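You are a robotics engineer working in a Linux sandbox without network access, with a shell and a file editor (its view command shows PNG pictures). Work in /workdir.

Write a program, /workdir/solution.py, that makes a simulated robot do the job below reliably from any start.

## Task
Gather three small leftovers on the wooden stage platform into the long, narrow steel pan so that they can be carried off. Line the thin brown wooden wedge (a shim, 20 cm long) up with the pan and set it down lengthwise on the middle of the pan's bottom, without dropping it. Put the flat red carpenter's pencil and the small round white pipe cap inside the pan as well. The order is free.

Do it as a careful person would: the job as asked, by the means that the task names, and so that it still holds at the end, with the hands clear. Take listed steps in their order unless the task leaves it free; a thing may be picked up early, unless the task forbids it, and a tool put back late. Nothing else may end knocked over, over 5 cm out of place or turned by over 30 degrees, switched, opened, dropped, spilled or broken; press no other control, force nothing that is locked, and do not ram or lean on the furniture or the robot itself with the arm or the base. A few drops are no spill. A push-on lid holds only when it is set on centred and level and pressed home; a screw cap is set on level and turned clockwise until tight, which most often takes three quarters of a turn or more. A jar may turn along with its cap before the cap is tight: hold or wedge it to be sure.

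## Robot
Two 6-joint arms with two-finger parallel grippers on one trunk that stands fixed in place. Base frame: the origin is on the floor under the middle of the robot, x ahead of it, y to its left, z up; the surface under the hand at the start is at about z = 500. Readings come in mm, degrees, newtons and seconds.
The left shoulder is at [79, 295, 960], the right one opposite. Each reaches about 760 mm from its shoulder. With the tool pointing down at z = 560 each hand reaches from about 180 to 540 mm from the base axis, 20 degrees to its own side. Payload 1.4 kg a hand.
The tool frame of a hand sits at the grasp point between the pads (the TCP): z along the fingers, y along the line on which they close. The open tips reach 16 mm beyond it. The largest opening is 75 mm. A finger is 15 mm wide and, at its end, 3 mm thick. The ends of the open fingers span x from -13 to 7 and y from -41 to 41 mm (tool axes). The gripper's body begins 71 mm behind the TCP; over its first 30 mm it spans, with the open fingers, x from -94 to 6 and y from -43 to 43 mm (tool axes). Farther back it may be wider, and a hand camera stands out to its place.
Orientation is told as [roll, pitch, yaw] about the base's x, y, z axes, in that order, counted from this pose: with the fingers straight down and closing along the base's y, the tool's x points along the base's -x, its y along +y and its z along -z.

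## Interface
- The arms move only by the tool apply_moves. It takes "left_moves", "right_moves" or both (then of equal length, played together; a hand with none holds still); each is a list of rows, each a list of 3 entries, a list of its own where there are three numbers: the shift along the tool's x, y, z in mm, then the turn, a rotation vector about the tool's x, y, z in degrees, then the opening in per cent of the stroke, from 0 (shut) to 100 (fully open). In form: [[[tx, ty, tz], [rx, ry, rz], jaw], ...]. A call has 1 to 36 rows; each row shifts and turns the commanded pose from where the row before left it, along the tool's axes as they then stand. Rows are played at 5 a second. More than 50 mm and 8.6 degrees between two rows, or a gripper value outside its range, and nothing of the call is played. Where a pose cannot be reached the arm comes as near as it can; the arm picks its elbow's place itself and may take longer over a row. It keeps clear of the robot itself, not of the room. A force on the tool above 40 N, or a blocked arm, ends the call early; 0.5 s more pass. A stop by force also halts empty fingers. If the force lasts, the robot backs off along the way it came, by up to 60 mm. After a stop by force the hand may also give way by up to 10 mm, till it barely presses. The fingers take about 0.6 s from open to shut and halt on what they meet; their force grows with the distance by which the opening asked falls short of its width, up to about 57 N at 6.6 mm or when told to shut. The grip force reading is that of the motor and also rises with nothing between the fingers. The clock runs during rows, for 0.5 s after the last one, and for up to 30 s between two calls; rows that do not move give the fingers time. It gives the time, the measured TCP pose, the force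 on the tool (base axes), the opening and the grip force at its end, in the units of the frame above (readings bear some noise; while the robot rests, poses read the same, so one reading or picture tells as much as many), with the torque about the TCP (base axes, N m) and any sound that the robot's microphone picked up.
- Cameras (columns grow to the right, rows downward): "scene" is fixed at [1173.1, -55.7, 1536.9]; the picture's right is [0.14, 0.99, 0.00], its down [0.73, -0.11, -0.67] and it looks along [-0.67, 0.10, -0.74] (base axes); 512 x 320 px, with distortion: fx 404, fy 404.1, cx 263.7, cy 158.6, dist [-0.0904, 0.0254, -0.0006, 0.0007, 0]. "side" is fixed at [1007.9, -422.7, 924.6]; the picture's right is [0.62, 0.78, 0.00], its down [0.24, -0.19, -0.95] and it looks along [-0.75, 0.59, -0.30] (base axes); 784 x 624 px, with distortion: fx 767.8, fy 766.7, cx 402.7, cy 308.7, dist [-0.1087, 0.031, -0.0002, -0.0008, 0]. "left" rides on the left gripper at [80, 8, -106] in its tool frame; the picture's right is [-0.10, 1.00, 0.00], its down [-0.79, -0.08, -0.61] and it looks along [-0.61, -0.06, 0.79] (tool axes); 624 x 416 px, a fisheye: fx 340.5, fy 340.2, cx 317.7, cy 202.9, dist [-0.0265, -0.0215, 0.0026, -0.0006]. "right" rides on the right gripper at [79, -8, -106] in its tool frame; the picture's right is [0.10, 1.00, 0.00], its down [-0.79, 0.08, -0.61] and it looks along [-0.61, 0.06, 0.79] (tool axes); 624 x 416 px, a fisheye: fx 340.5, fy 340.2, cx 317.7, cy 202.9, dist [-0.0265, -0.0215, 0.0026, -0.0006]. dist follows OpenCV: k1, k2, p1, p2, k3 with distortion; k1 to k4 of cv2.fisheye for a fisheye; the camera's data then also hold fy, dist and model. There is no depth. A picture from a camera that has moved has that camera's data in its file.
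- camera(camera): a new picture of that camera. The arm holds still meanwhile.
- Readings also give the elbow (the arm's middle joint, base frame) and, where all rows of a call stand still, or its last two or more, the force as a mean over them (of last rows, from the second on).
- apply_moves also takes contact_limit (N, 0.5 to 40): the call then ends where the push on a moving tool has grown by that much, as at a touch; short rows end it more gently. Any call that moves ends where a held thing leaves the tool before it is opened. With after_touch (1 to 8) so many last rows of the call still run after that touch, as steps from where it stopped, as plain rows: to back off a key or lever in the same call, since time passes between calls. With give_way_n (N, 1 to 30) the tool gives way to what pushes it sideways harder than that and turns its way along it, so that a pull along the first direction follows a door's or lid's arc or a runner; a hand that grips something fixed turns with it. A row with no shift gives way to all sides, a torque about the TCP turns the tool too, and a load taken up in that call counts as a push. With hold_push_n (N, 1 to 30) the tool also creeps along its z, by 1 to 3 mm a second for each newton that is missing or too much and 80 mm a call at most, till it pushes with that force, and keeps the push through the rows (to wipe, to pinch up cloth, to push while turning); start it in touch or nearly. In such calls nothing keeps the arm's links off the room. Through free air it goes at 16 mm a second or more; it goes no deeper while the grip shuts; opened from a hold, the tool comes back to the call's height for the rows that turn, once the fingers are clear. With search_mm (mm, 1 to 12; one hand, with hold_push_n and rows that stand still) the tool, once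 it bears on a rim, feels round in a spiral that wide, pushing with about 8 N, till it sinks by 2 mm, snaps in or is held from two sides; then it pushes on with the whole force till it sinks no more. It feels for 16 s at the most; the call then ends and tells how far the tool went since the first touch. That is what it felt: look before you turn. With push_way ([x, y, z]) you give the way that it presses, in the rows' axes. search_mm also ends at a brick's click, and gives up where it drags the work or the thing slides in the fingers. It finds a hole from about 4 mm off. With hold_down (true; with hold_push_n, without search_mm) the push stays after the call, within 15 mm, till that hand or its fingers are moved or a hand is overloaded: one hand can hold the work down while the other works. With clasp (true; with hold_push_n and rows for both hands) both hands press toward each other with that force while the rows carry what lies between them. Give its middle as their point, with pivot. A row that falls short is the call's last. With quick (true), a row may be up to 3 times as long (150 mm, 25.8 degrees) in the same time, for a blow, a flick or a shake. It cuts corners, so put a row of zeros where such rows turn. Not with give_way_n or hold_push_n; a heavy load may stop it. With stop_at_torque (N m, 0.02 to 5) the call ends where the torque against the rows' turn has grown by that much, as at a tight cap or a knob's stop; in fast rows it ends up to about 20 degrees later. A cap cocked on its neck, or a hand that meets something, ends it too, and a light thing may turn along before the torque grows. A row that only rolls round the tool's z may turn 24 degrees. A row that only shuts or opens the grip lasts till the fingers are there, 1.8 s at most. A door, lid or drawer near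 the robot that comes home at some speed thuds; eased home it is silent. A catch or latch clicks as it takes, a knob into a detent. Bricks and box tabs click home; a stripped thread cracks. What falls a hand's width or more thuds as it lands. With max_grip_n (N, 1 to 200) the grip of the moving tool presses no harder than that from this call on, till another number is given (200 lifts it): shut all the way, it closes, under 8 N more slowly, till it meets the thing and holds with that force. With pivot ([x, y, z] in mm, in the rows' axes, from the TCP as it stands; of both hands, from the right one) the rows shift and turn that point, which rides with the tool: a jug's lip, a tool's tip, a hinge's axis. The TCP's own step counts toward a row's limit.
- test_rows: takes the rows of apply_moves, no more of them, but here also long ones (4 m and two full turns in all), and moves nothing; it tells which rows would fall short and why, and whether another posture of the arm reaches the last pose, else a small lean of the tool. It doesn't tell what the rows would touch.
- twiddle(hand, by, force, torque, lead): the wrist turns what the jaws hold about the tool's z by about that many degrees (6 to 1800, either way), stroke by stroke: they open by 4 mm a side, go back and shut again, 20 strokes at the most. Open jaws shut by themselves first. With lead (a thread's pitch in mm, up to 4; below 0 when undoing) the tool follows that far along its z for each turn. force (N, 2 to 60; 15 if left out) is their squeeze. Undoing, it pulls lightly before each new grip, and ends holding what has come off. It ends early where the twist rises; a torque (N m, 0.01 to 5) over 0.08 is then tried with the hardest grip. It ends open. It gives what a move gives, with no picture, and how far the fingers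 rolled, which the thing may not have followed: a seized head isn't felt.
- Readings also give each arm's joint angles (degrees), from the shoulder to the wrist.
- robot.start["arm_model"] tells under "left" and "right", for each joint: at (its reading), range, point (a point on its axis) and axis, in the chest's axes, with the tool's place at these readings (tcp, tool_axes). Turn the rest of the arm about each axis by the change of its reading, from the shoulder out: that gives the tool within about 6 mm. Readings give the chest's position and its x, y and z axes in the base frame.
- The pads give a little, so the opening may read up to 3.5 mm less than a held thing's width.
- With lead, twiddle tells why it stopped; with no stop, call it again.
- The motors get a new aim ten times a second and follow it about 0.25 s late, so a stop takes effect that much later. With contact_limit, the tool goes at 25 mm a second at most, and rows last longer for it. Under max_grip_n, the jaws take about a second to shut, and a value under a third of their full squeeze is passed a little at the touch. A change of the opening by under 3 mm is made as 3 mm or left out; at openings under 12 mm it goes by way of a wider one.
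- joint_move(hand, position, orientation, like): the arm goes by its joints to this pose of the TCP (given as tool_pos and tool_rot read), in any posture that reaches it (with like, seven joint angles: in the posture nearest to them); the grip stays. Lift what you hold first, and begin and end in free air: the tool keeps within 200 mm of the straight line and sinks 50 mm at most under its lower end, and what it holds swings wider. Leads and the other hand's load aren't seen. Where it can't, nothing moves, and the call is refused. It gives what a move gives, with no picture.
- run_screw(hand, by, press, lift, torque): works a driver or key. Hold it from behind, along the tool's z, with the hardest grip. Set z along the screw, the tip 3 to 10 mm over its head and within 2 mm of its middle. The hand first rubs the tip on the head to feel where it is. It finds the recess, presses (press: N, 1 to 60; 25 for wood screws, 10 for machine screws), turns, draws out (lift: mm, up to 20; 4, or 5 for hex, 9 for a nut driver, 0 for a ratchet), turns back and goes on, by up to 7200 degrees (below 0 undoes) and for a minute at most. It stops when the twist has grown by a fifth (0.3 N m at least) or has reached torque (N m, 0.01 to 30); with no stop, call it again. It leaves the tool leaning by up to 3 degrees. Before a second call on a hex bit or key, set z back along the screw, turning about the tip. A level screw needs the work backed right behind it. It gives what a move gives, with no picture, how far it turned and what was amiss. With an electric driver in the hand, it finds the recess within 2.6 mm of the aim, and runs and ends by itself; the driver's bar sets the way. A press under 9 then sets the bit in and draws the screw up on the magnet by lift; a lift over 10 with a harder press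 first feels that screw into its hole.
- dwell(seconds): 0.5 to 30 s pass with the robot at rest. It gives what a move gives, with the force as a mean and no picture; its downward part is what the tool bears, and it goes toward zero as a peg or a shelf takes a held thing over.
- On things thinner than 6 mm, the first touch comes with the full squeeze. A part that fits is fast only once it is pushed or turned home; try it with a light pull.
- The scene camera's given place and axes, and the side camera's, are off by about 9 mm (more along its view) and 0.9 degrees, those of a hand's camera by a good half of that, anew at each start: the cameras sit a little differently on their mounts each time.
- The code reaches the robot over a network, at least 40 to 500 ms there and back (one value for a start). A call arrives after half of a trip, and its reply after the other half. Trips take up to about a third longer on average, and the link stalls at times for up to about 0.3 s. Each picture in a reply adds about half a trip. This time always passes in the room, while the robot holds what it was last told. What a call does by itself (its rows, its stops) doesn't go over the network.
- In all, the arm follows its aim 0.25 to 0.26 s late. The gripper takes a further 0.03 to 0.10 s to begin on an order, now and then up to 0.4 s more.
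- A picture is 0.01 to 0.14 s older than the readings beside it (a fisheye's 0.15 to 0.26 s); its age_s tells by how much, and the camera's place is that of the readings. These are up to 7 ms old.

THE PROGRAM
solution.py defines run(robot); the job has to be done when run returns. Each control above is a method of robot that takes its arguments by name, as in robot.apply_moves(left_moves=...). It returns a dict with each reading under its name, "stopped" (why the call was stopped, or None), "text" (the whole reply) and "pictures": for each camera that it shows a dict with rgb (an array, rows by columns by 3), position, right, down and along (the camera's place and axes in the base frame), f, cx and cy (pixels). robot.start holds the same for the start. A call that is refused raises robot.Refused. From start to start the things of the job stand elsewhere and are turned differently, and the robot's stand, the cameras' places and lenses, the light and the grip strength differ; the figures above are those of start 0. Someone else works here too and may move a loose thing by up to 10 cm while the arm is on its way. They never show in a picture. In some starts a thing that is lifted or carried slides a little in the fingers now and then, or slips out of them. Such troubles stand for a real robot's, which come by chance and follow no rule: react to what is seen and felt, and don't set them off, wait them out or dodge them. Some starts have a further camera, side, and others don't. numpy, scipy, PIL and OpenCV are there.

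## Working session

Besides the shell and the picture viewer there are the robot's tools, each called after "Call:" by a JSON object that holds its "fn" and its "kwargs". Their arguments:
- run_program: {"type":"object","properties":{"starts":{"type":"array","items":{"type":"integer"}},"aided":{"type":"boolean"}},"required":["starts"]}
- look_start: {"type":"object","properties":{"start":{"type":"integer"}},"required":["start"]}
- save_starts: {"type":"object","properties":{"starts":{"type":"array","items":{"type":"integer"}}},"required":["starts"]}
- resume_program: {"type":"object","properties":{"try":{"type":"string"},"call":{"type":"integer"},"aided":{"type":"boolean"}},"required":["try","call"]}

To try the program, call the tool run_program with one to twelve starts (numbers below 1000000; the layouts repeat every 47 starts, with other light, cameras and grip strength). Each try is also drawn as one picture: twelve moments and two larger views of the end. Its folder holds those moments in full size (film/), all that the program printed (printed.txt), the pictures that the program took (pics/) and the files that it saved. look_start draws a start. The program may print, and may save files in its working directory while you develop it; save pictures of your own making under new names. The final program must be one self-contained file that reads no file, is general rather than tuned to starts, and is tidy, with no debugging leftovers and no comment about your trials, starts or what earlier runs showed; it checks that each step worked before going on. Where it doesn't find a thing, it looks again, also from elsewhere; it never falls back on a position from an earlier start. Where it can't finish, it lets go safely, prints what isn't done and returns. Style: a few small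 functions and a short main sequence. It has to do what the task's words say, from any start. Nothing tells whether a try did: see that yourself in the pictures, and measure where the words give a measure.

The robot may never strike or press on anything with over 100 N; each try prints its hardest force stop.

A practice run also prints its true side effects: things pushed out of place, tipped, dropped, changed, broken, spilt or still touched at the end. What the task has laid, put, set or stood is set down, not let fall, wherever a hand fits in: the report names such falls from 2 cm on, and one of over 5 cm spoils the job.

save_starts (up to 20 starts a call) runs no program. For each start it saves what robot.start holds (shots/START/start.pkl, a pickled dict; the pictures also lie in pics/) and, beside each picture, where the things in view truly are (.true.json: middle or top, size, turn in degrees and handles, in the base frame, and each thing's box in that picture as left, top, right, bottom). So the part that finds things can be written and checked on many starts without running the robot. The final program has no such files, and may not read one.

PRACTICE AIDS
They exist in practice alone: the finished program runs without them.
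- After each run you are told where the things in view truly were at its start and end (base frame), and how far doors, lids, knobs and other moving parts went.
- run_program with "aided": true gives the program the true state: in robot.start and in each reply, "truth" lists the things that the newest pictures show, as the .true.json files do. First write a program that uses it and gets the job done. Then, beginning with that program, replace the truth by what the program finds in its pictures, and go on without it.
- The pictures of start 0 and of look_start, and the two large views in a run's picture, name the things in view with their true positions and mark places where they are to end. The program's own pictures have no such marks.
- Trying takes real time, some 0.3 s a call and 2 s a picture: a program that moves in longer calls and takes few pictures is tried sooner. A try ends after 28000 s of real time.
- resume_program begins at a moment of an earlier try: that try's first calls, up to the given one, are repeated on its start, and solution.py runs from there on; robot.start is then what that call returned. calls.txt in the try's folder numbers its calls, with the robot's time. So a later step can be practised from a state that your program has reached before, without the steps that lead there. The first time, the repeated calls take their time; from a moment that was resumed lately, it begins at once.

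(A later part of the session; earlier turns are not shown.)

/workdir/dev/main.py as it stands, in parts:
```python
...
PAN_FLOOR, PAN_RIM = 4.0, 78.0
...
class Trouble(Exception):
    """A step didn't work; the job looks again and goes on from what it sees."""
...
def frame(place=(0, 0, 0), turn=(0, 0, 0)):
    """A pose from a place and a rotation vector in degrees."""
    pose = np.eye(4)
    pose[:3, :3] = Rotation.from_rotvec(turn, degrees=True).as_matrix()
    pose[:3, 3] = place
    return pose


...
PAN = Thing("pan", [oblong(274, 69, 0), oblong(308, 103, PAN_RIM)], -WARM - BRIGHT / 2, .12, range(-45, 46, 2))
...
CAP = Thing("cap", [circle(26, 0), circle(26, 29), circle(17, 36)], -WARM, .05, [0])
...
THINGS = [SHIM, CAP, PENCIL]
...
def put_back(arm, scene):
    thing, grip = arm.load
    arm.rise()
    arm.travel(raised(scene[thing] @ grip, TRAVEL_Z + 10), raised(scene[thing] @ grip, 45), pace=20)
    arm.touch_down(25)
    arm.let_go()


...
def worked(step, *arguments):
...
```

```bash
cd /workdir; sed -n 420,900p dev/main.py; cat build.sh; cat dev/footer.py
```

```text
        start = self.as_read(self.pose())
        way = path([start, *map(self.as_read, targets)], pace)
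        way = [frame(max(-self.room(pose), 0) * X) @ pose for pose in way[1:]]
        self.play(path([start, *way, way[-1]], 49))

    def nudge(self, target, pace=8):
        self.play(path([self.pose(), target, target], pace))

    def touch_down(self, rows=10):
        self.play([DOWN] * (rows + 1), hold_push_n=2, push_way=(-self.pose()[2, :3]).tolist())

    def lower(self, target, feel):
        """Lowers the tool in steps that make up for its trailing; with feel, till it bears lightly on what is there."""
        for height in (66, 48, 32, 18, 9 if feel else 0):
            if self.pose()[2, 3] > target[2, 3] + height + 4:
                self.nudge(raised(target, height))
                if norm(self.pose()[:3, 3] - raised(target, height)[:3, 3]) > 15 + height / 5:
                    self.give_up("the hand is held up")
        if feel and (not self.load or self.pose()[2, 3] > target[2, 3] + 2):
            self.touch_down()
        if abs(self.pose()[2, 3] - target[2, 3]) > (16 if self.load else 13):
            self.give_up("the hand has not come down as it should")

    def set_jaw(self, opening):
        self.jaw = min(opening, STROKE)
        self.play([DOWN] * 5)

    def let_go(self):
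        """Opens a little, and less if the fingers jam between the pan's walls."""
        self.load = None
        self.set_jaw(self.opening() + 9)
        if self.opening() < self.jaw - 1:
            self.set_jaw(self.opening() - 3)

    def rise(self):
        if self.pose()[2, 3] < TRAVEL_Z:
            self.travel(raised(self.pose(), TRAVEL_Z + 45 - self.pose()[2, 3]), pace=20)

    def park(self):
        if self.jaw == 0 and not self.load:
            self.let_go()
        self.rise()
        target = tool_at(np.r_[[280, 340 * self.outward, 850] - self.state[6:], 0, 0, 0])
        if norm(target[:3, 3] - self.pose()[:3, 3]) > 40:
            self.travel(target, pace=45)

    def heed(self, other):
        """Draws the estimate of the platform's right edge toward that of the other arm, which sees it better."""
        gain = self.cov[7] / (self.cov[7, 7] + other.cov[7, 7] + 25)
        self.state = self.state + gain * (other.state[7] - self.state[7])
        self.cov = self.cov - np.outer(gain, self.cov[7])

    def look(self):
        """A picture of the hand's camera without the hand and its load, placed by the platform's edges and seams."""
        view = View(self.robot.camera(camera=self.side)["pictures"][self.side])
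        if self.load:
            thing, grip = self.load
            seen = inv(grip @ self.mount)
            view.hide(carry(seen, silhouette(thing.corners, inv(seen)[:3, 3])))
        else:
            fingers = finger_outline(self.opening())
            shift, self.mount_cov, _ = fit(view, lambda s: moved(inv(frame(s) @ self.mount), fingers),
                                           np.zeros(3), self.mount_cov + np.eye(3) / 10, (24, 10, 4), np.zeros(3))
            self.mount = frame(shift) @ self.mount
        view.hide_hand(self.mount, self.opening())
        self.state, self.cov, _ = best_fit(view, lambda s: moved(inv(self.pose(s) @ self.mount), PLATFORM),
                                           self.state, self.cov + np.diag([.5] * 6 + [0] * 3) ** 2, (24, 10, 4), 1.2)
        view.pose = self.pose() @ self.mount
        return view


# Planning

def in_pan(thing, scene):
    return thing in scene and all(abs((inv(scene[PAN]) @ scene[thing])[:2, 3]) < [PAN.length / 2 - 15, PAN.width / 2 - 10])


def grips(thing, skews=(0,)):
    """Tool poses in the thing's frame that pinch it across its width, and a cost for each."""
    shifts, cheap = (range(-15, 1, 5), 5) if thing is CAP else (range(-60, 61, 20), 20)
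    poses, costs = [], []
    for tilt, shift, lean, skew in product(range(-10, 60, 5), shifts, (0, -10, 10) if thing is PENCIL else [0], skews):
        pose = lying(shift, 0, 0, skew) @ frame(turn=lean * X) @ frame(turn=-tilt * Y) @ DOWN @ frame(-8 * Z)
        poses.append(raised(pose, (13 if thing is CAP else 0) - carry(pose, FINGER_FRONT)[:, 2].min()))
        costs.append((tilt / 25) ** 2 + (shift / cheap) ** 2 + (lean / 4) ** 2 + (skew / 10) ** 2)
    return np.array(poses), np.array(costs)


def hand_points(opening):
    finger = dotted(sides(np.r_[FINGER_BACK, [[-94, 22, -49], [-58, 10, -40]], FINGER_FRONT[::-1]]), 9) + Y * opening / 2
    return np.r_[finger, finger * [1, -1, 1], dotted(sides(oblong(100, 86, -71) - 44 * X), 20)]


def clearance(points, scene, spared, hollow=False):
    """About how far each point is from the things and from the clutter left of the pan, which is solid or hollow."""
    gaps = []
    for thing, pose in scene.items():
        if thing is not spared and not (thing is SHIM and in_pan(SHIM, scene)):
            x, y, z = np.moveaxis(carry(inv(pose), points), -1, 0)
            gap = thing.gap(x, y)
            if thing is PAN:
                gaps.append(np.maximum(85 - y, z - CUP.height))
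                if hollow:
                    gap = np.maximum(gap, -gap - 5 - 17 * (1 - z / PAN_RIM))
            gaps.append(np.maximum(gap, z - thing.height))
    return np.min(gaps, 0)


def view_pose(tool):
    """From where the hand's camera sees what lies at this tool pose; also for an array of poses."""
    pose = tool.copy()
    pose[..., :3, 3] += 45 * unit(tool[..., :3, 0] * [1, 1, 0]) + TRAVEL_Z * (Z - tool[..., :3, 2] * [1, 1, 0])
    return pose


def holds(arms, thing, spots, grip_poses, scene):
    """Costs by arm, spot and grip for holding the thing there, and its best pose for each (it may be turned round)."""
    turns = np.array([frame(turn=yaw * Z) for yaw in range(0, 360, 10 if thing is CAP else 180)])
    poses = np.array(spots)[:, None] @ turns
    tools = poses[:, :, None] @ grip_poses
    costs = np.array([arm.strain(tools) + arm.strain(view_pose(tools)) / 2 for arm in arms])
    near = costs.min(0) < COST_LIMIT
    inside, hand = in_pan(thing, {**scene, thing: spots[0]}), hand_points(thing.width + 8)
    hand = carry(tools[near], hand if inside else np.r_[hand, SIGHT_LINE])
    camera = np.hstack([carry(tools[near], CAMERA_UNDERSIDE), carry(view_pose(tools[near]), CAMERA_UNDERSIDE)])
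    for gaps in (clearance(hand, scene, thing, inside), np.minimum(clearance(camera, scene, thing), camera[..., 2] - 4)):
        gap = gaps.min(-1)
        costs[:, near] += (np.clip(10 - gap, 0, None) / 2) ** 2 + (3 * gap.clip(None, 0)) ** 2
    return costs.min(2), poses[np.arange(len(spots))[:, None], costs.argmin(2)]


def goals(thing, scene):
    """The thing's places in the pan: the shim in the middle, the cap and the pencil on it, toward opposite ends."""
    if thing is SHIM:
        return [scene[PAN] @ frame((-CREEP, 0, PAN_FLOOR))]
    spots = [scene[PAN] @ frame((end * (88 if thing is CAP else 38), 0, PAN_FLOOR + 5)) for end in (-1, 1)]
    other = PENCIL if thing is CAP else CAP
    if in_pan(other, scene):
        return [max(spots, key=lambda spot: norm(spot[:2, 3] - scene[other][:2, 3]))]
    return [spot for spot in spots if spot[0, 3] > 15] or spots


def free_spots(thing, scene):
    """Poses on the platform in which the thing lies well clear of the others and of the edges."""
    spots = np.array([lying(x, y, 0, yaw) for x in range(60, 230, 40) for y in range(80, 330, 40)
                      for yaw in ([0] if thing is CAP else range(0, 180, 30))])
    points = carry(spots, dotted(sides(thing.rings[0]), 15))
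    return list(spots[np.minimum(clearance(points, scene, thing), points[..., :2].min(-1) + 10).min(-1) > 25])


def stowings(arms, thing, grip_poses, scene):
    return holds(arms, thing, goals(thing, scene), grip_poses, scene)


def sweeps(arms, thing, grip_poses, scene):
    """As holds, for the strokes by which the thing's side can push the cap within reach, and the shift of each."""
    ways = [(lying(*scene[CAP][:3, 3], yaw), end, length)
            for yaw, end, length in product(range(0, 360, 10), (-50, 50), (45, 70, 95))]
    starts = np.array([way @ frame((end, -CAP.width / 2 - thing.width / 2 - SWEEP_GAP, 15)) for way, end, _ in ways])
    shifts = np.array([frame(length * way[:3, 1]) for way, _, length in ways])
    cap_grips, cap_costs = grips(CAP)
    landing = (holds(arms, CAP, shifts @ scene[CAP], cap_grips, scene)[0] + cap_costs).min((0, 2))
    landing += (norm(shifts[:, :3, 3], axis=1) + shifts[:, 0, 3]) / 3
    landing[clearance(carry(shifts @ scene[CAP], CAP.rings[0]), scene, CAP).min(-1) < 15] = np.inf
    costs, poses = holds(arms, thing, starts, grip_poses, scene)
    return costs + holds(arms, thing, shifts @ starts, grip_poses, scene)[0] + landing[:, None], poses, shifts


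def plan(arms, thing, scene, errand):
    """How to take the thing for the errand: the arm, the thing's pose as it is taken, the grip, and a list with the
    free spot where it has to be laid first, if any. None if there is no way."""
    spots = [scene[thing], *free_spots(thing, scene)]
    grip_poses, grip_costs = grips(thing)
    costs, poses = holds(arms, thing, spots, grip_poses, scene)
    final = errand(arms, thing, grip_poses, scene)[0].min(1, keepdims=True)
    onward = (costs + final + grip_costs).min((0, 2), keepdims=True) + 8
    total = costs[:, :1] + grip_costs + np.concatenate([final, (costs + onward)[:, 1:]], 1)
    arm, spot, grip = np.unravel_index(total.argmin(), total.shape)
    if total.min() < COST_LIMIT:
        return arms[arm], poses[arm, 0, grip], grip_poses[grip], [spots[spot]] if spot else []


def best_spot(arm, spots, scene):
    """Of the spots, the pose in which the arm can best set its load down."""
    thing, grip = arm.load
    costs, poses = holds([arm], thing, spots, grip[None], scene)
    if costs.min() > COST_LIMIT:
        raise Trouble(f"the place for the {thing.name} is out of reach")
    return poses[0, costs.argmin(), 0]


# The job

def overview(arms, attempt):
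    """Pictures from above the platform, from other places at each attempt; the hands end clear of it."""
    views, shift = [], frame([(0, 0, 0), (-15, -40, -10), (0, 40, -20)][attempt % 3])
    for arm in arms:
        arm.park()
    for arm in arms:
        if views:
            arm.heed(arms[0])
        arm.jaw = 0 if arm.load else STROKE
        for lookout in LOOKOUTS[arm.side]:
            arm.travel(shift @ tool_at(lookout), pace=45)
            views.append(arm.look())
        arm.park()
    return views


def locate(thing, views, least):
    pose, score = find(thing, views)
    return max((refine(thing, view, pose) for view in views), key=lambda seen: seen[1])[0] if score > least else None


def survey(arms, scene, things, attempt):
    """Notes where the pan, the cup beside it and the things are. What was put in the pan may be hard to see there."""
    views = overview(arms, attempt)
    pan, cup = locate(PAN, views[1:], .3), locate(CUP, views[-1:], .45)
    if pan is None:
        raise Trouble("the pan is not seen")
    if cup is not None:
        scene[CUP] = cup
    stowed = {thing: pan @ inv(scene[PAN]) @ scene[thing] for thing in things if in_pan(thing, scene)}
    scene[PAN] = pan
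    for view in views:
        view.hide_walls(pan)
    for thing in things:
        pose = locate(thing, views, .52 if thing in stowed else .33)
        scene[thing] = stowed.get(thing) if pose is None else pose
        if scene[thing] is None:
            del scene[thing]
        elif pose is not None and in_pan(thing, scene):
            scene[thing] = raised(pose, PAN_FLOOR)


def pick(arm, thing, grip, scene, least):
    wider = grip[1, 1] ** -2
    arm.jaw = min((thing.width + (14 if thing is SHIM else 20)) * wider, STROKE)
    arm.travel(view_pose(scene[thing] @ grip))
    follow(thing, arm, scene, least)
    arm.travel(raised(scene[thing] @ grip, TRAVEL_Z), raised(scene[thing] @ grip, 80), pace=25)
    arm.lower(raised(scene[thing] @ grip, 40), feel=False)
    confirm(thing, arm, scene, least)
    arm.lower(scene[thing] @ grip, feel=thing is not CAP)
    arm.set_jaw(0)
    if not 3 < arm.opening() < (thing.width + 6) * wider:
        raise Trouble(f"the fingers missed the {thing.name}")
    arm.load = thing, frame((inv(scene[thing]) @ arm.pose() - grip)[0, 3] * X) @ grip


def set_down(arm, spots, scene, least):
    """Sets the load down on one of the spots or, without any, in the pan. Nothing is pressed on the shim there."""
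    thing, grip = arm.load
    pan, target = scene[PAN], best_spot(arm, spots or goals(thing, scene), scene)
    arm.rise()
    arm.travel(raised(target @ grip, TRAVEL_Z + 10), pace=30)
    if spots:
        arm.look()
    else:
        follow(PAN, arm, scene, least)
        target = scene[PAN] @ inv(pan) @ target
    arm.travel(raised(target @ grip, 85), pace=15)
    on_shim = not spots and thing is not SHIM
    arm.lower(raised(target @ grip, 5 * on_shim), feel=not on_shim)
    arm.let_go()
    scene[thing] = target


def put_back(arm, scene):
    thing, grip = arm.load
    arm.rise()
    arm.travel(raised(scene[thing] @ grip, TRAVEL_Z + 10), raised(scene[thing] @ grip, 45), pace=20)
    arm.touch_down(25)
    arm.let_go()


def draw_nearer(arms, thing, scene, least):
    """Pinches a long thing askew, where no hand reaches it squarely, and draws it toward the robot."""
    grip_poses, grip_costs = grips(thing, (-40, -25, 25, 40))
    costs, poses = holds(arms, thing, [scene[thing]], grip_poses, scene)
    if thing is CAP or costs.min() > COST_LIMIT:
        raise Trouble(f"the {thing.name} is out of reach")
    side, _, grip = np.unravel_index((costs + grip_costs).argmin(), costs.shape)
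    arm, scene[thing] = arms[side], poses[side, 0, grip]
    pick(arm, thing, grip_poses[grip], scene, least)
    worked(arm.nudge, frame((-70, 0, 10)) @ arm.pose())
    arm.let_go()


def sweep(arms, arm, scene):
    """Pushes the cap nearer with the side of the load."""
    thing, grip = arm.load
    costs, poses, shifts = sweeps(arms, thing, grip[None], scene)
    way = costs[arms.index(arm)].argmin()
    start, cap = poses[arms.index(arm), way, 0] @ grip, scene[CAP]
    arm.rise()
    arm.travel(raised(start, TRAVEL_Z), raised(start, 80), pace=25)
    follow(CAP, arm, scene, .3)
    start = frame(scene[CAP][:3, 3] - cap[:3, 3]) @ start
    arm.lower(start, feel=False)
    scene[CAP] = shifts[way] @ scene[CAP]
    arm.nudge(frame(SWEEP_GAP * unit(shifts[way, :3, 3])) @ shifts[way] @ start, pace=6)


def worked(step, *arguments):
    try:
        step(*arguments)
    except Trouble as trouble:
        print(f"{step.__name__}: {trouble}")
        return False
    return True


def deliver(arms, arm, spots, scene):
    """Sets the load down as planned. If that fails it looks again, and in the end it puts the load back."""
    for attempt in range(4):
        ready = arm.load and (not attempt or worked(survey, arms, scene, [], attempt - 1))
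        if ready and worked(set_down, arm, spots, scene, .4 * .85 ** attempt):
            return
    if arm.load:
        put_back(arm, scene)
    raise Trouble("the load has not got to its place")


def bring(arms, thing, scene, least):
    """Takes the thing into the pan or one stage nearer to it; a cap out of reach is pushed nearer with the pencil."""
    if thing not in scene:
        raise Trouble(f"the {thing.name} is not seen")
    load, way = thing, plan(arms, thing, scene, stowings)
    if not way and thing is CAP and PENCIL in scene:
        load, way = PENCIL, plan(arms, PENCIL, scene, sweeps)
    if not way:
        return draw_nearer(arms, thing, scene, least)
    arm, scene[load], grip, spots = way
    pick(arm, load, grip, scene, least)
    if load is not thing and not spots:
        worked(sweep, arms, arm, scene)
        spots = free_spots(load, scene)
    deliver(arms, arm, spots, scene)


def is_done(thing, scene):
    stowed = [other for other in THINGS if in_pan(other, scene)]
    if thing is not SHIM or stowed != [SHIM]:
        return thing in stowed
    miss = inv(scene[PAN]) @ scene[SHIM]
    return abs(miss[0, 3]) < 11 and abs(miss[1, 3]) < 8 and abs(miss[1, 0]) < np.sin(np.radians(4))


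def run(robot):
    corner = find_corner([View(robot.start["pictures"][name]) for name in ("scene", "left", "right")])
    arms = [Arm(robot, side, corner) for side in ("right", "left")]
    scene, misses, to_do = {}, Counter(), THINGS
    for rounds_left in range(20, -1, -1):
        if not worked(survey, arms, scene, THINGS, misses.total()):
            misses[PAN] += 1
            continue
        to_do = [thing for thing in THINGS if not is_done(thing, scene)]
        thing = next((thing for thing in to_do if misses[thing] < 5), None)
        if thing is None or not rounds_left or any(arm.load for arm in arms):
            break
        misses[thing] += not worked(bring, arms, thing, scene, .35 * .85 ** misses[thing])
    for thing in to_do:
        print(f"Not done: the {thing.name} is not at its place in the pan.")
cat dev/main.py dev/footer.py > solution.py


# ---- dev footer
import pickle as _pk, time as _tm, sys as _sys
np.set_printoptions(precision=1, suppress=True, linewidth=200)
_LOG = []; _S = {'truth': {}, 'n': 0, 'c': None}
_NAMES = {'cup': 'iced drink cup', 'pan': 'mud pan', 'shim': 'cedar shim', 'pencil': 'carpenter pencil', 'cap': 'pipe cap'}
def _note(r):
    tr = r.get('truth') or []
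    for t in (tr.get('things', []) if isinstance(tr, dict) else tr):
        if 'centre' in t:
            _S['truth'][t['name']] = t
            if t['name'] == 'iced drink cup' and _S['c'] is None: _S['c'] = np.array([t['centre'][0] - 96.75, t['centre'][1] - 570, 500])
def _true(name):
    t = _S['truth'].get(_NAMES[name])
    return None if t is None or _S['c'] is None else lying(*(np.array(t['centre']) - _S['c']), t.get('yaw', 0))
class _Proxy:
    def __init__(s, r): s.r = r; s.start = r.start; s.Refused = r.Refused; _note(r.start)
    def __getattr__(s, name):
        def call(**k):
            r = getattr(s.r, name)(**k); _S['n'] += 1; _note(r)
            if name == 'camera': _S['pic'] = r['pictures'][k['camera']]
            else: _LOG.append(('move', _S['n'], k, {a: b for a, b in r.items() if a not in ('pictures', 'truth')}))
            if r.get('stopped'): print('  STOP', _S['n'], r['stopped'])
            return r
        return call
def _wrap(owner, name, after):
    f = owner[name] if isinstance(owner, dict) else getattr(owner, name)
    def g(*a, **k):
        n = _S['n']; out = f(*a, **k); after(out, n, *a, **k); return out
    owner.__setitem__(name, g) if isinstance(owner, dict) else setattr(owner, name, g)
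def _err(thing, P):
    T = _true(thing.name)
    if T is None: return ''
    if thing is PENCIL: T = T @ frame(-10 * X)
    e = inv(T) @ P
    return f'err {e[:2,3]} {(turn_of(e)[2]+90)%180-90 if thing is not CAP else 0:.1f} tz {T[2,3]:.0f}'
def _a_find(out, n, thing, views):
    P, sc = out; print(f'  [{views[-1].n}] find {thing.name} {P[:2,3]} y{turn_of(P)[2]:.0f} sc {sc:.2f} {_err(thing, P)}')
    _LOG.append(('found', views[-1].n, thing.name, P, sc, _true(thing.name)))
def _a_refine(out, n, thing, view, E):
    P, sc = out; e = inv(E) @ P
    if _sys._getframe(2).f_code.co_name == 'follow': print(f'  [{view.n}] follow {thing.name} d {e[:2,3]} {turn_of(e)[2]:.1f} sc {sc:.2f} {_err(thing, P)}')
    _LOG.append(('find', view.n, thing.name, (E,), P, sc, _true(thing.name)))
_wrap(globals(), 'refine', _a_refine)
def _a_lower(out, n, arm, target, feel):
    e = inv(target @ inv(frame(turn=turn_of(inv(frame(turn=numbers_of(target)[5] * Z)) @ target)))) @ arm.pose()
    print(f'  [{_S["n"]}] low {"feel" if feel else ""} miss {e[:3,3]} {turn_of(inv(target) @ arm.pose())} F {arm.reading[arm.side+"_force"]}')
_wrap(Arm, 'lower', _a_lower)
def _a_done(out, n, thing, scene):
    if thing is SHIM and in_pan(SHIM, scene) and _true('shim') is not None:
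        e, t = inv(scene[PAN]) @ scene[SHIM], inv(_true('pan')) @ _true('shim')
        _S['end'] = f'shim seen {e[:2,3]} {(turn_of(e)[2]+90)%180-90:.1f} true {t[:3,3]+[0,0,39]} {(turn_of(t)[2]+90)%180-90:.1f}'; print('  ' + _S['end'])
_wrap(globals(), 'is_done', _a_done)
def _a_look(view, n, arm):
    view.n = _S['n']; print(f'[{view.n}] look {arm.side} at {numbers_of(arm.pose())} st {arm.state} t {arm.reading["time_s"]}')
    if arm.load and _true(arm.load[0].name) is not None:
        th, g = arm.load; P = arm.pose() @ inv(g); T = _true(th.name); e = inv(P) @ T
        print(f'  [{view.n}] held {th.name} true-est {e[:3,3] - [0, 0, th.height / 2]} {(turn_of(e)[2]+90)%180-90 if th is not CAP else 0:.1f} {({k: v for k, v in _S["truth"][_NAMES[th.name]].items() if k not in ("name", "centre", "yaw", "box", "size")})}')
    _LOG.append(('look', view.n, arm.side, dict(pic={**_S['pic'], 'rgb': cv2.imencode('.png', _S['pic']['rgb'])[1]}, pose=view.pose, mount=arm.mount, state=arm.state, cov=arm.cov, reading={a: b for a, b in arm.reading.items() if a not in ('pictures', 'truth')}, load=arm.load and (arm.load[0].name, arm.load[1]), truth={k: _true(k) for k in _NAMES})))
def _a_plan(out, n, arms, thing, scene, errand):
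    if not out: return print('PLAN none', thing.name, errand.__name__)
    arm, pose, grip, spot = out; print(f'PLAN {thing.name} {errand.__name__[:3]} {arm.side} tool {numbers_of(pose@grip)} grip {grip[:3,3]} via {[np.r_[p[:2,3],turn_of(p)[2]] for p in spot]}')
def _a_travel(out, n, arm, *t, **k):
    if VERBOSE: print(f'    [{_S["n"]}] to {numbers_of(t[-1])} miss {numbers_of(arm.pose())-numbers_of(t[-1])} F {arm.reading[arm.side+"_force"]}')
def _a_jaw(out, n, arm, o):
    print(f'  [{_S["n"]}] jaw {o} -> {arm.opening()} {arm.reading[arm.side+"_gripper_force"]}N at {numbers_of(arm.pose())} F {arm.reading[arm.side+"_force"]}')
_wrap(globals(), 'find', _a_find); _wrap(globals(), 'plan', _a_plan); _wrap(Arm, 'look', _a_look); _wrap(Arm, 'travel', _a_travel); _wrap(Arm, 'nudge', _a_travel); _wrap(Arm, 'set_jaw', _a_jaw)
VERBOSE = True
if 1:
    _p = print
    def print(*a): _OUT.append(' '.join(map(str, a)))
    _OUT = []
def _a_draw(out, n, *a): print('drawn', a[1].name)
_wrap(globals(), 'draw_nearer', _a_draw)
_run = run
def run(robot):
    t = _tm.time()
    try: _run(_Proxy(robot))
    finally:
        print('END calls', _S['n'], 'real', round(_tm.time() - t), 'cpu', round(_tm.process_time()), _S.get('end'))
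        open('out.txt', 'w').write('\n'.join(_OUT) + '\n'); _p('\n'.join(l[:110] for l in _OUT if not l.startswith((' ', '[', 'PLAN'))))
        _pk.dump((dict(robot.start, pictures=None), _S['c'], _LOG), open('log.pkl', 'wb'))
```

```bash
cd /workdir; cp dev/main.py dev/main_v4.py; cat > /tmp/e.py <<'EOF'
p='dev/main.py'; s=open(p).read()
def sub(a,b):
    global s
    assert s.count(a)==1,(a,s.count(a)); s=s.replace(a,b)
sub('''    spots = [scene[PAN] @ frame((end * (88 if thing is CAP else 38), 0, PAN_FLOOR + 5)) for end in (-1, 1)]
''','''    spots = [scene[PAN] @ frame((x, 0, PAN_FLOOR + 5)) for x in ((-88, 88) if thing is CAP else (-43, 33))]
''')
sub('''    """Sets the load down as planned. If that fails it looks again, and in the end it puts the load back."""
''','''    """Sets the load down as planned; if that fails, it looks again."""
''')
sub('''    if arm.load:
        put_back(arm, scene)
    raise Trouble("the load has not got to its place")
''','''    raise Trouble("the load has not got to its place")
''')
sub('''        if not worked(survey, arms, scene, THINGS, misses.total()):
            misses[PAN] += 1
''','''        hands_free = all(worked(put_back, arm, scene) for arm in arms if arm.load)
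        if not (hands_free and worked(survey, arms, scene, THINGS, misses.total())):
            misses[PAN] += 1
''')
sub('''        if thing is None or not rounds_left or any(arm.load for arm in arms):
''','''        if thing is None or not rounds_left:
''')
open(p,'w').write(s)
EOF
python /tmp/e.py; sh build.sh; python -c "import solution"; tail -22 dev/main.py
```

```text
    if thing is not SHIM or stowed != [SHIM]:
        return thing in stowed
    miss = inv(scene[PAN]) @ scene[SHIM]
    return abs(miss[0, 3]) < 11 and abs(miss[1, 3]) < 8 and abs(miss[1, 0]) < np.sin(np.radians(4))


def run(robot):
    corner = find_corner([View(robot.start["pictures"][name]) for name in ("scene", "left", "right")])
    arms = [Arm(robot, side, corner) for side in ("right", "left")]
    scene, misses, to_do = {}, Counter(), THINGS
    for rounds_left in range(20, -1, -1):
        hands_free = all(worked(put_back, arm, scene) for arm in arms if arm.load)
        if not (hands_free and worked(survey, arms, scene, THINGS, misses.total())):
            misses[PAN] += 1
            continue
        to_do = [thing for thing in THINGS if not is_done(thing, scene)]
        thing = next((thing for thing in to_do if misses[thing] < 5), None)
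        if thing is None or not rounds_left:
            break
        misses[thing] += not worked(bring, arms, thing, scene, .35 * .85 ** misses[thing])
    for thing in to_do:
        print(f"Not done: the {thing.name} is not at its place in the pan.")
```

Call:
{"fn": "run_program", "kwargs": {"starts": [47,48,49,50,51,52,53,54,55,56,57,58], "aided": true}}

```text
start 47: the program ran to its end; ended at 434 s after 220 calls; force stops 0; side effects: none; picture: runs/025_start47/film.png
truly, at the start (base frame, mm): cedar shim middle [495.0, 29.0, 504.0], turned 6.0 degrees; mud pan top [480.0, 180.0, 504.0], turned 180.0 degrees; carpenter pencil middle [363.0, -109.0, 504.0], turned -121.0 degrees; mud pan middle [480.0, 180.0, 539.0], turned 180.0 degrees; pipe cap middle [511.0, -70.0, 518.0], turned -171.0 degrees; drink cup lid middle [400.0, 350.0, 663.0], turned 160.0 degrees; iced drink cup middle [400.0, 350.0, 580.0], turned 160.0 degrees; baseboard offcut middle [680.0, 200.0, 506.0], turned 177.0 degrees; nail box middle [410.0, 550.0, 535.0], turned -163.0 degrees
truly, at the end (base frame, mm): cedar shim middle [488.0, 180.0, 508.0], turned -1.0 degrees; mud pan top [480.0, 180.0, 504.0], turned 180.0 degrees; carpenter pencil middle [529.0, 181.0, 515.0], turned -1.0 degrees; mud pan middle [480.0, 180.0, 539.0], turned 180.0 degrees; pipe cap middle [396.0, 180.0, 524.0], turned -65.0 degrees; drink cup lid middle [400.0, 350.0, 663.0], turned 160.0 degrees; iced drink cup middle [400.0, 350.0, 580.0], turned 160.0 degrees; nail box middle [410.0, 550.0, 535.0], turned -163.0 degrees
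bring: the pencil is not where it was
END calls 220 real 613 cpu 57 shim seen [50.6 -1.6] -1.2 true [-8.  0.  8.] -1.0

start 48: the program ran to its end; ended at 486 s after 222 calls; force stops 0; side effects: none; picture: runs/025_start48/film.png
truly, at the start (base frame, mm): cedar shim middle [574.0, -6.0, 504.0], turned -6.0 degrees; mud pan top [519.0, 112.0, 504.0], turned -3.0 degrees; carpenter pencil middle [430.0, -178.0, 504.0], turned -137.0 degrees; mud pan middle [519.0, 112.0, 539.0], turned -3.0 degrees; pipe cap middle [606.0, -153.0, 518.0], turned -139.0 degrees; drink cup lid middle [450.0, 300.0, 663.0], turned 160.0 degrees; iced drink cup middle [450.0, 300.0, 580.0], turned 160.0 degrees
truly, at the end (base frame, mm): cedar shim middle [528.0, 111.0, 508.0], turned -3.0 degrees; mud pan top [518.0, 112.0, 504.0], turned -3.0 degrees; carpenter pencil middle [547.0, 114.0, 514.0], turned 176.0 degrees; mud pan middle [518.0, 112.0, 539.0], turned -3.0 degrees; pipe cap middle [430.0, 115.0, 524.0], turned -53.0 degrees; drink cup lid middle [450.0, 300.0, 663.0], turned 160.0 degrees; iced drink cup middle [450.0, 300.0, 580.0], turned 160.0 degrees; nail box middle [460.0, 500.0, 535.0], turned -163.0 degrees
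bring: the pencil is not where it was
END calls 222 real 688 cpu 57 shim seen [44.9 -1.2] 0.0 true [10.  -0.5  8. ] 0.0

start 49: the program ran to its end; ended at 360 s after 188 calls; force stops 0; side effects: none; picture: runs/025_start49/film.png
truly, at the start (base frame, mm): cedar shim middle [352.0, -4.0, 504.0], turned -101.0 degrees; mud pan top [443.0, 195.0, 504.0], turned -173.0 degrees; carpenter pencil middle [476.0, -167.0, 504.0], turned 168.0 degrees; mud pan middle [443.0, 195.0, 539.0], turned -173.0 degrees; pipe cap middle [593.0, 71.0, 518.0], turned -78.0 degrees; drink cup lid middle [400.0, 350.0, 663.0], turned 160.0 degrees; iced drink cup middle [400.0, 350.0, 580.0], turned 160.0 degrees
truly, at the end (base frame, mm): cedar shim middle [448.0, 196.0, 508.0], turned 5.0 degrees; mud pan top [443.0, 195.0, 504.0], turned -173.0 degrees; carpenter pencil middle [414.0, 194.0, 512.0], turned 6.0 degrees; mud pan middle [443.0, 195.0, 539.0], turned -173.0 degrees; pipe cap middle [522.0, 208.0, 530.0], turned -105.0 degrees; drink cup lid middle [400.0, 350.0, 663.0], turned 160.0 degrees; iced drink cup middle [400.0, 350.0, 580.0], turned 160.0 degrees; nail box middle [410.0, 550.0, 535.0], turned -163.0 degrees
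bring: the shim is not where it was
END calls 188 real 530 cpu 48 shim seen [-54.2  -1.4] -0.4 true [-5.1 -0.4  8. ] -2.0

start 50: the program ran to its end; ended at 268 s after 139 calls; force stops 0; side effects: none; picture: runs/025_start50/film.png
truly, at the start (base frame, mm): cedar shim middle [469.0, -12.0, 504.0], turned -6.0 degrees; mud pan top [430.0, 130.0, 504.0], turned 180.0 degrees; carpenter pencil middle [403.0, -191.0, 504.0], turned 132.0 degrees; mud pan middle [430.0, 130.0, 539.0], turned 180.0 degrees; pipe cap middle [540.0, -108.0, 518.0], turned 77.0 degrees; drink cup lid middle [350.0, 300.0, 663.0], turned 160.0 degrees; iced drink cup middle [350.0, 300.0, 580.0], turned 160.0 degrees; baseboard offcut middle [630.0, 150.0, 506.0], turned 177.0 degrees; nail box middle [360.0, 500.0, 535.0], turned -163.0 degrees
truly, at the end (base frame, mm): cedar shim middle [430.0, 130.0, 508.0], turned 0.0 degrees; mud pan top [430.0, 130.0, 504.0], turned 180.0 degrees; carpenter pencil middle [478.0, 130.0, 515.0], turned 0.0 degrees; mud pan middle [430.0, 130.0, 539.0], turned 180.0 degrees; pipe cap middle [343.0, 124.0, 524.0], turned 164.0 degrees; drink cup lid middle [350.0, 300.0, 663.0], turned 160.0 degrees; iced drink cup middle [350.0, 300.0, 580.0], turned 160.0 degrees; nail box middle [360.0, 500.0, 535.0], turned -163.0 degrees
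truly, parts that move: battery lamp battery latch turns from 0 (shut) to 50 (open) degrees: 0 at the start, 0 to 0 on the way, 0 at the end
END calls 139 real 404 cpu 34 shim seen [46.9 -1.7] 0.3 true [0. 0. 8.] 0.0

start 51: the program ran to its end; ended at 254 s after 139 calls; force stops 0; side effects: none; picture: runs/025_start51/film.png
truly, at the start (base frame, mm): cedar shim middle [445.0, 28.0, 504.0], turned -177.0 degrees; mud pan top [459.0, 155.0, 504.0], turned -10.0 degrees; carpenter pencil middle [383.0, -144.0, 504.0], turned 75.0 degrees; mud pan middle [459.0, 155.0, 539.0], turned -10.0 degrees; pipe cap middle [499.0, -85.0, 518.0], turned 90.0 degrees; drink cup lid middle [450.0, 350.0, 663.0], turned 160.0 degrees; iced drink cup middle [450.0, 350.0, 580.0], turned 160.0 degrees
truly, at the end (base frame, mm): cedar shim middle [457.0, 155.0, 508.0], turned 169.0 degrees; mud pan top [459.0, 155.0, 504.0], turned -10.0 degrees; carpenter pencil middle [506.0, 146.0, 512.0], turned -10.0 degrees; mud pan middle [459.0, 155.0, 539.0], turned -10.0 degrees; pipe cap middle [369.0, 169.0, 531.0], turned 163.0 degrees; drink cup lid middle [450.0, 350.0, 663.0], turned 160.0 degrees; iced drink cup middle [450.0, 350.0, 580.0], turned 160.0 degrees; nail box middle [460.0, 550.0, 535.0], turned -163.0 degrees
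END calls 139 real 382 cpu 33 shim seen [33.8 -2.9] -2.9 true [-2.  -0.3  8. ] -1.0

start 52: the program ran to its end; ended at 348 s after 171 calls; force stops 0; side effects: none; picture: runs/025_start52/film.png
truly, at the start (base frame, mm): cedar shim middle [404.0, 110.0, 504.0], turned 171.0 degrees; mud pan top [378.0, 227.0, 504.0], turned 178.0 degrees; carpenter pencil middle [472.0, -118.0, 504.0], turned 38.0 degrees; mud pan middle [378.0, 227.0, 539.0], turned 178.0 degrees; pipe cap middle [600.0, 42.0, 518.0], turned -126.0 degrees; drink cup lid middle [350.0, 400.0, 663.0], turned 160.0 degrees; iced drink cup middle [350.0, 400.0, 580.0], turned 160.0 degrees; baseboard offcut middle [630.0, 250.0, 506.0], turned 177.0 degrees; nail box middle [360.0, 600.0, 535.0], turned -163.0 degrees
truly, at the end (base frame, mm): cedar shim middle [376.0, 226.0, 508.0], turned 178.0 degrees; mud pan top [378.0, 227.0, 504.0], turned 178.0 degrees; carpenter pencil middle [327.0, 226.0, 515.0], turned 178.0 degrees; mud pan middle [378.0, 227.0, 539.0], turned 178.0 degrees; pipe cap middle [459.0, 224.0, 525.0], turned -3.0 degrees; drink cup lid middle [350.0, 400.0, 663.0], turned 160.0 degrees; iced drink cup middle [350.0, 400.0, 580.0], turned 160.0 degrees; nail box middle [360.0, 600.0, 535.0], turned -163.0 degrees
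truly, parts that move: battery lamp battery latch turns from 0 (shut) to 50 (open) degrees: 0 at the start, 0 to 0 on the way, 0 at the end; battery lamp power button slides from 0 (shut) to 4 (open) mm: -0 at the start, -0 to -0 on the way, -0 at the end
END calls 171 real 503 cpu 43 shim seen [-43.1  -2.5] -0.1 true [2.  1.1 8. ] 0.0

start 53: the program ran to its end; ended at 373 s after 188 calls; force stops 0; side effects: none; picture: runs/025_start53/film.png
truly, at the start (base frame, mm): cedar shim middle [532.0, 78.0, 504.0], turned -171.0 degrees; mud pan top [429.0, 215.0, 504.0], turned -2.0 degrees; carpenter pencil middle [471.0, -49.0, 504.0], turned -128.0 degrees; mud pan middle [429.0, 215.0, 539.0], turned -2.0 degrees; pipe cap middle [593.0, -24.0, 518.0], turned -168.0 degrees; drink cup lid middle [400.0, 400.0, 663.0], turned 160.0 degrees; iced drink cup middle [400.0, 400.0, 580.0], turned 160.0 degrees
truly, at the end (base frame, mm): cedar shim middle [427.0, 216.0, 508.0], turned 177.0 degrees; mud pan top [429.0, 215.0, 504.0], turned -2.0 degrees; carpenter pencil middle [404.0, 217.0, 514.0], turned -3.0 degrees; mud pan middle [429.0, 215.0, 539.0], turned -2.0 degrees; pipe cap middle [516.0, 217.0, 524.0], turned 57.0 degrees; drink cup lid middle [400.0, 400.0, 663.0], turned 160.0 degrees; iced drink cup middle [400.0, 400.0, 580.0], turned 160.0 degrees; nail box middle [410.0, 600.0, 535.0], turned -163.0 degrees
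truly, parts that move: battery lamp battery latch turns from 0 (shut) to 50 (open) degrees: 0 at the start, 0 to 0 on the way, 0 at the end
bring: the pencil is not where it was
END calls 188 real 544 cpu 48 shim seen [-5.1  0.8] -0.7 true [-2.   0.9  8. ] -1.0

start 54: the program ran to its end; ended at 456 s after 239 calls; force stops 0; side effects: none; picture: runs/025_start54/film.png
truly, at the start (base frame, mm): cedar shim middle [499.0, -68.0, 504.0], turned -76.0 degrees; mud pan top [530.0, 130.0, 504.0], turned 180.0 degrees; carpenter pencil middle [585.0, -220.0, 504.0], turned 159.0 degrees; mud pan middle [530.0, 130.0, 539.0], turned 180.0 degrees; pipe cap middle [586.0, -3.0, 518.0], turned -178.0 degrees; drink cup lid middle [450.0, 300.0, 663.0], turned 160.0 degrees; iced drink cup middle [450.0, 300.0, 580.0], turned 160.0 degrees; nail box middle [460.0, 500.0, 535.0], turned -163.0 degrees
truly, at the end (base frame, mm): cedar shim middle [507.0, 197.0, 508.0], turned -1.0 degrees; mud pan top [502.0, 199.0, 504.0], turned 180.0 degrees; carpenter pencil middle [529.0, 199.0, 514.0], turned 179.0 degrees; mud pan middle [502.0, 199.0, 539.0], turned 180.0 degrees; pipe cap middle [409.0, 200.0, 524.0], turned -114.0 degrees; drink cup lid middle [452.0, 301.0, 663.0], turned 162.0 degrees; iced drink cup middle [452.0, 301.0, 580.0], turned 161.0 degrees; nail box middle [460.0, 500.0, 535.0], turned -163.0 degrees
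bring: the shim has been moved
set_down: the hand is held up
END calls 239 real 672 cpu 60 shim seen [ 6.6 -3.5] -0.7 true [-5.  2.  8.] -1.0

start 55: the program ran to its end; ended at 330 s after 171 calls; force stops 0; side effects: none; picture: runs/025_start55/film.png
truly, at the start (base frame, mm): cedar shim middle [379.0, 11.0, 504.0], turned -84.0 degrees; mud pan top [530.0, 180.0, 504.0], turned 180.0 degrees; carpenter pencil middle [577.0, -56.0, 504.0], turned -164.0 degrees; mud pan middle [530.0, 180.0, 539.0], turned 180.0 degrees; pipe cap middle [620.0, -176.0, 518.0], turned -136.0 degrees; drink cup lid middle [450.0, 350.0, 663.0], turned 160.0 degrees; iced drink cup middle [450.0, 350.0, 580.0], turned 160.0 degrees
truly, at the end (base frame, mm): cedar shim middle [529.0, 179.0, 508.0], turned -2.0 degrees; mud pan top [530.0, 180.0, 504.0], turned 180.0 degrees; carpenter pencil middle [581.0, 180.0, 515.0], turned -1.0 degrees; mud pan middle [530.0, 180.0, 539.0], turned 180.0 degrees; pipe cap middle [443.0, 183.0, 524.0], turned 53.0 degrees; drink cup lid middle [450.0, 350.0, 663.0], turned 160.0 degrees; iced drink cup middle [450.0, 350.0, 580.0], turned 160.0 degrees; nail box middle [460.0, 550.0, 535.0], turned -163.0 degrees
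END calls 171 real 479 cpu 41 shim seen [42.9 -1.4] -0.8 true [1. 1. 8.] -2.0

start 56: the program ran to its end; ended at 185 s after 106 calls; force stops 0; side effects: none; picture: runs/025_start56/film.png
truly, at the start (base frame, mm): cedar shim middle [421.0, 25.0, 504.0], turned 175.0 degrees; mud pan top [361.0, 176.0, 504.0], turned -15.0 degrees; carpenter pencil middle [337.0, -104.0, 504.0], turned -27.0 degrees; mud pan middle [361.0, 176.0, 539.0], turned -15.0 degrees; pipe cap middle [469.0, -87.0, 518.0], turned -149.0 degrees; drink cup lid middle [350.0, 350.0, 663.0], turned 160.0 degrees; iced drink cup middle [350.0, 350.0, 580.0], turned 160.0 degrees; baseboard offcut middle [630.0, 200.0, 506.0], turned 177.0 degrees
truly, at the end (base frame, mm): cedar shim middle [360.0, 178.0, 508.0], turned 165.0 degrees; mud pan top [361.0, 176.0, 504.0], turned -15.0 degrees; carpenter pencil middle [405.0, 167.0, 512.0], turned -16.0 degrees; mud pan middle [361.0, 176.0, 539.0], turned -15.0 degrees; pipe cap middle [276.0, 199.0, 531.0], turned -74.0 degrees; drink cup lid middle [350.0, 350.0, 663.0], turned 160.0 degrees; iced drink cup middle [350.0, 350.0, 580.0], turned 160.0 degrees; nail box middle [360.0, 550.0, 535.0], turned -163.0 degrees
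END calls 106 real 285 cpu 27 shim seen [37.1 -1.3] -0.9 true [-1.5  1.7  8. ] 0.0

start 57: the program ran to its end; ended at 196 s after 106 calls; force stops 0; side effects: none; picture: runs/025_start57/film.png
truly, at the start (base frame, mm): cedar shim middle [395.0, 23.0, 504.0], turned -175.0 degrees; mud pan top [419.0, 172.0, 504.0], turned -16.0 degrees; carpenter pencil middle [345.0, -99.0, 504.0], turned 122.0 degrees; mud pan middle [419.0, 172.0, 539.0], turned -16.0 degrees; pipe cap middle [473.0, -75.0, 518.0], turned 86.0 degrees; drink cup lid middle [400.0, 350.0, 663.0], turned 160.0 degrees; iced drink cup middle [400.0, 350.0, 580.0], turned 160.0 degrees; nail box middle [410.0, 550.0, 535.0], turned -163.0 degrees; baseboard offcut middle [680.0, 200.0, 506.0], turned 177.0 degrees
truly, at the end (base frame, mm): cedar shim middle [421.0, 170.0, 508.0], turned 163.0 degrees; mud pan top [419.0, 172.0, 504.0], turned -16.0 degrees; carpenter pencil middle [449.0, 162.0, 512.0], turned 165.0 degrees; mud pan middle [419.0, 172.0, 539.0], turned -16.0 degrees; pipe cap middle [336.0, 194.0, 531.0], turned 158.0 degrees; drink cup lid middle [400.0, 350.0, 663.0], turned 160.0 degrees; iced drink cup middle [400.0, 350.0, 580.0], turned 160.0 degrees; nail box middle [410.0, 550.0, 535.0], turned -163.0 degrees
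END calls 106 real 294 cpu 26 shim seen [38.9 -2.8] -2.1 true [ 2.5 -1.4  8. ] -1.0

start 58: the program ran to its end; ended at 330 s after 171 calls; force stops 0; side effects: none; picture: runs/025_start58/film.png
truly, at the start (base frame, mm): cedar shim middle [429.0, -10.0, 504.0], turned -101.0 degrees; mud pan top [530.0, 180.0, 504.0], turned 180.0 degrees; carpenter pencil middle [531.0, -19.0, 504.0], turned 88.0 degrees; mud pan middle [530.0, 180.0, 539.0], turned 180.0 degrees; pipe cap middle [582.0, -45.0, 518.0], turned 88.0 degrees; drink cup lid middle [450.0, 350.0, 663.0], turned 160.0 degrees; iced drink cup middle [450.0, 350.0, 580.0], turned 160.0 degrees; baseboard offcut middle [730.0, 200.0, 506.0], turned 177.0 degrees; nail box middle [460.0, 550.0, 535.0], turned -163.0 degrees
truly, at the end (base frame, mm): cedar shim middle [534.0, 180.0, 508.0], turned -1.0 degrees; mud pan top [530.0, 180.0, 504.0], turned 180.0 degrees; carpenter pencil middle [563.0, 181.0, 514.0], turned 179.0 degrees; mud pan middle [530.0, 180.0, 539.0], turned 180.0 degrees; pipe cap middle [444.0, 178.0, 524.0], turned -170.0 degrees; drink cup lid middle [450.0, 350.0, 663.0], turned 160.0 degrees; iced drink cup middle [450.0, 350.0, 580.0], turned 160.0 degrees; nail box middle [460.0, 550.0, 535.0], turned -163.0 degrees
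END calls 171 real 480 cpu 41 shim seen [48.  -2.1] -0.3 true [-4.  0.  8.] -1.0
```

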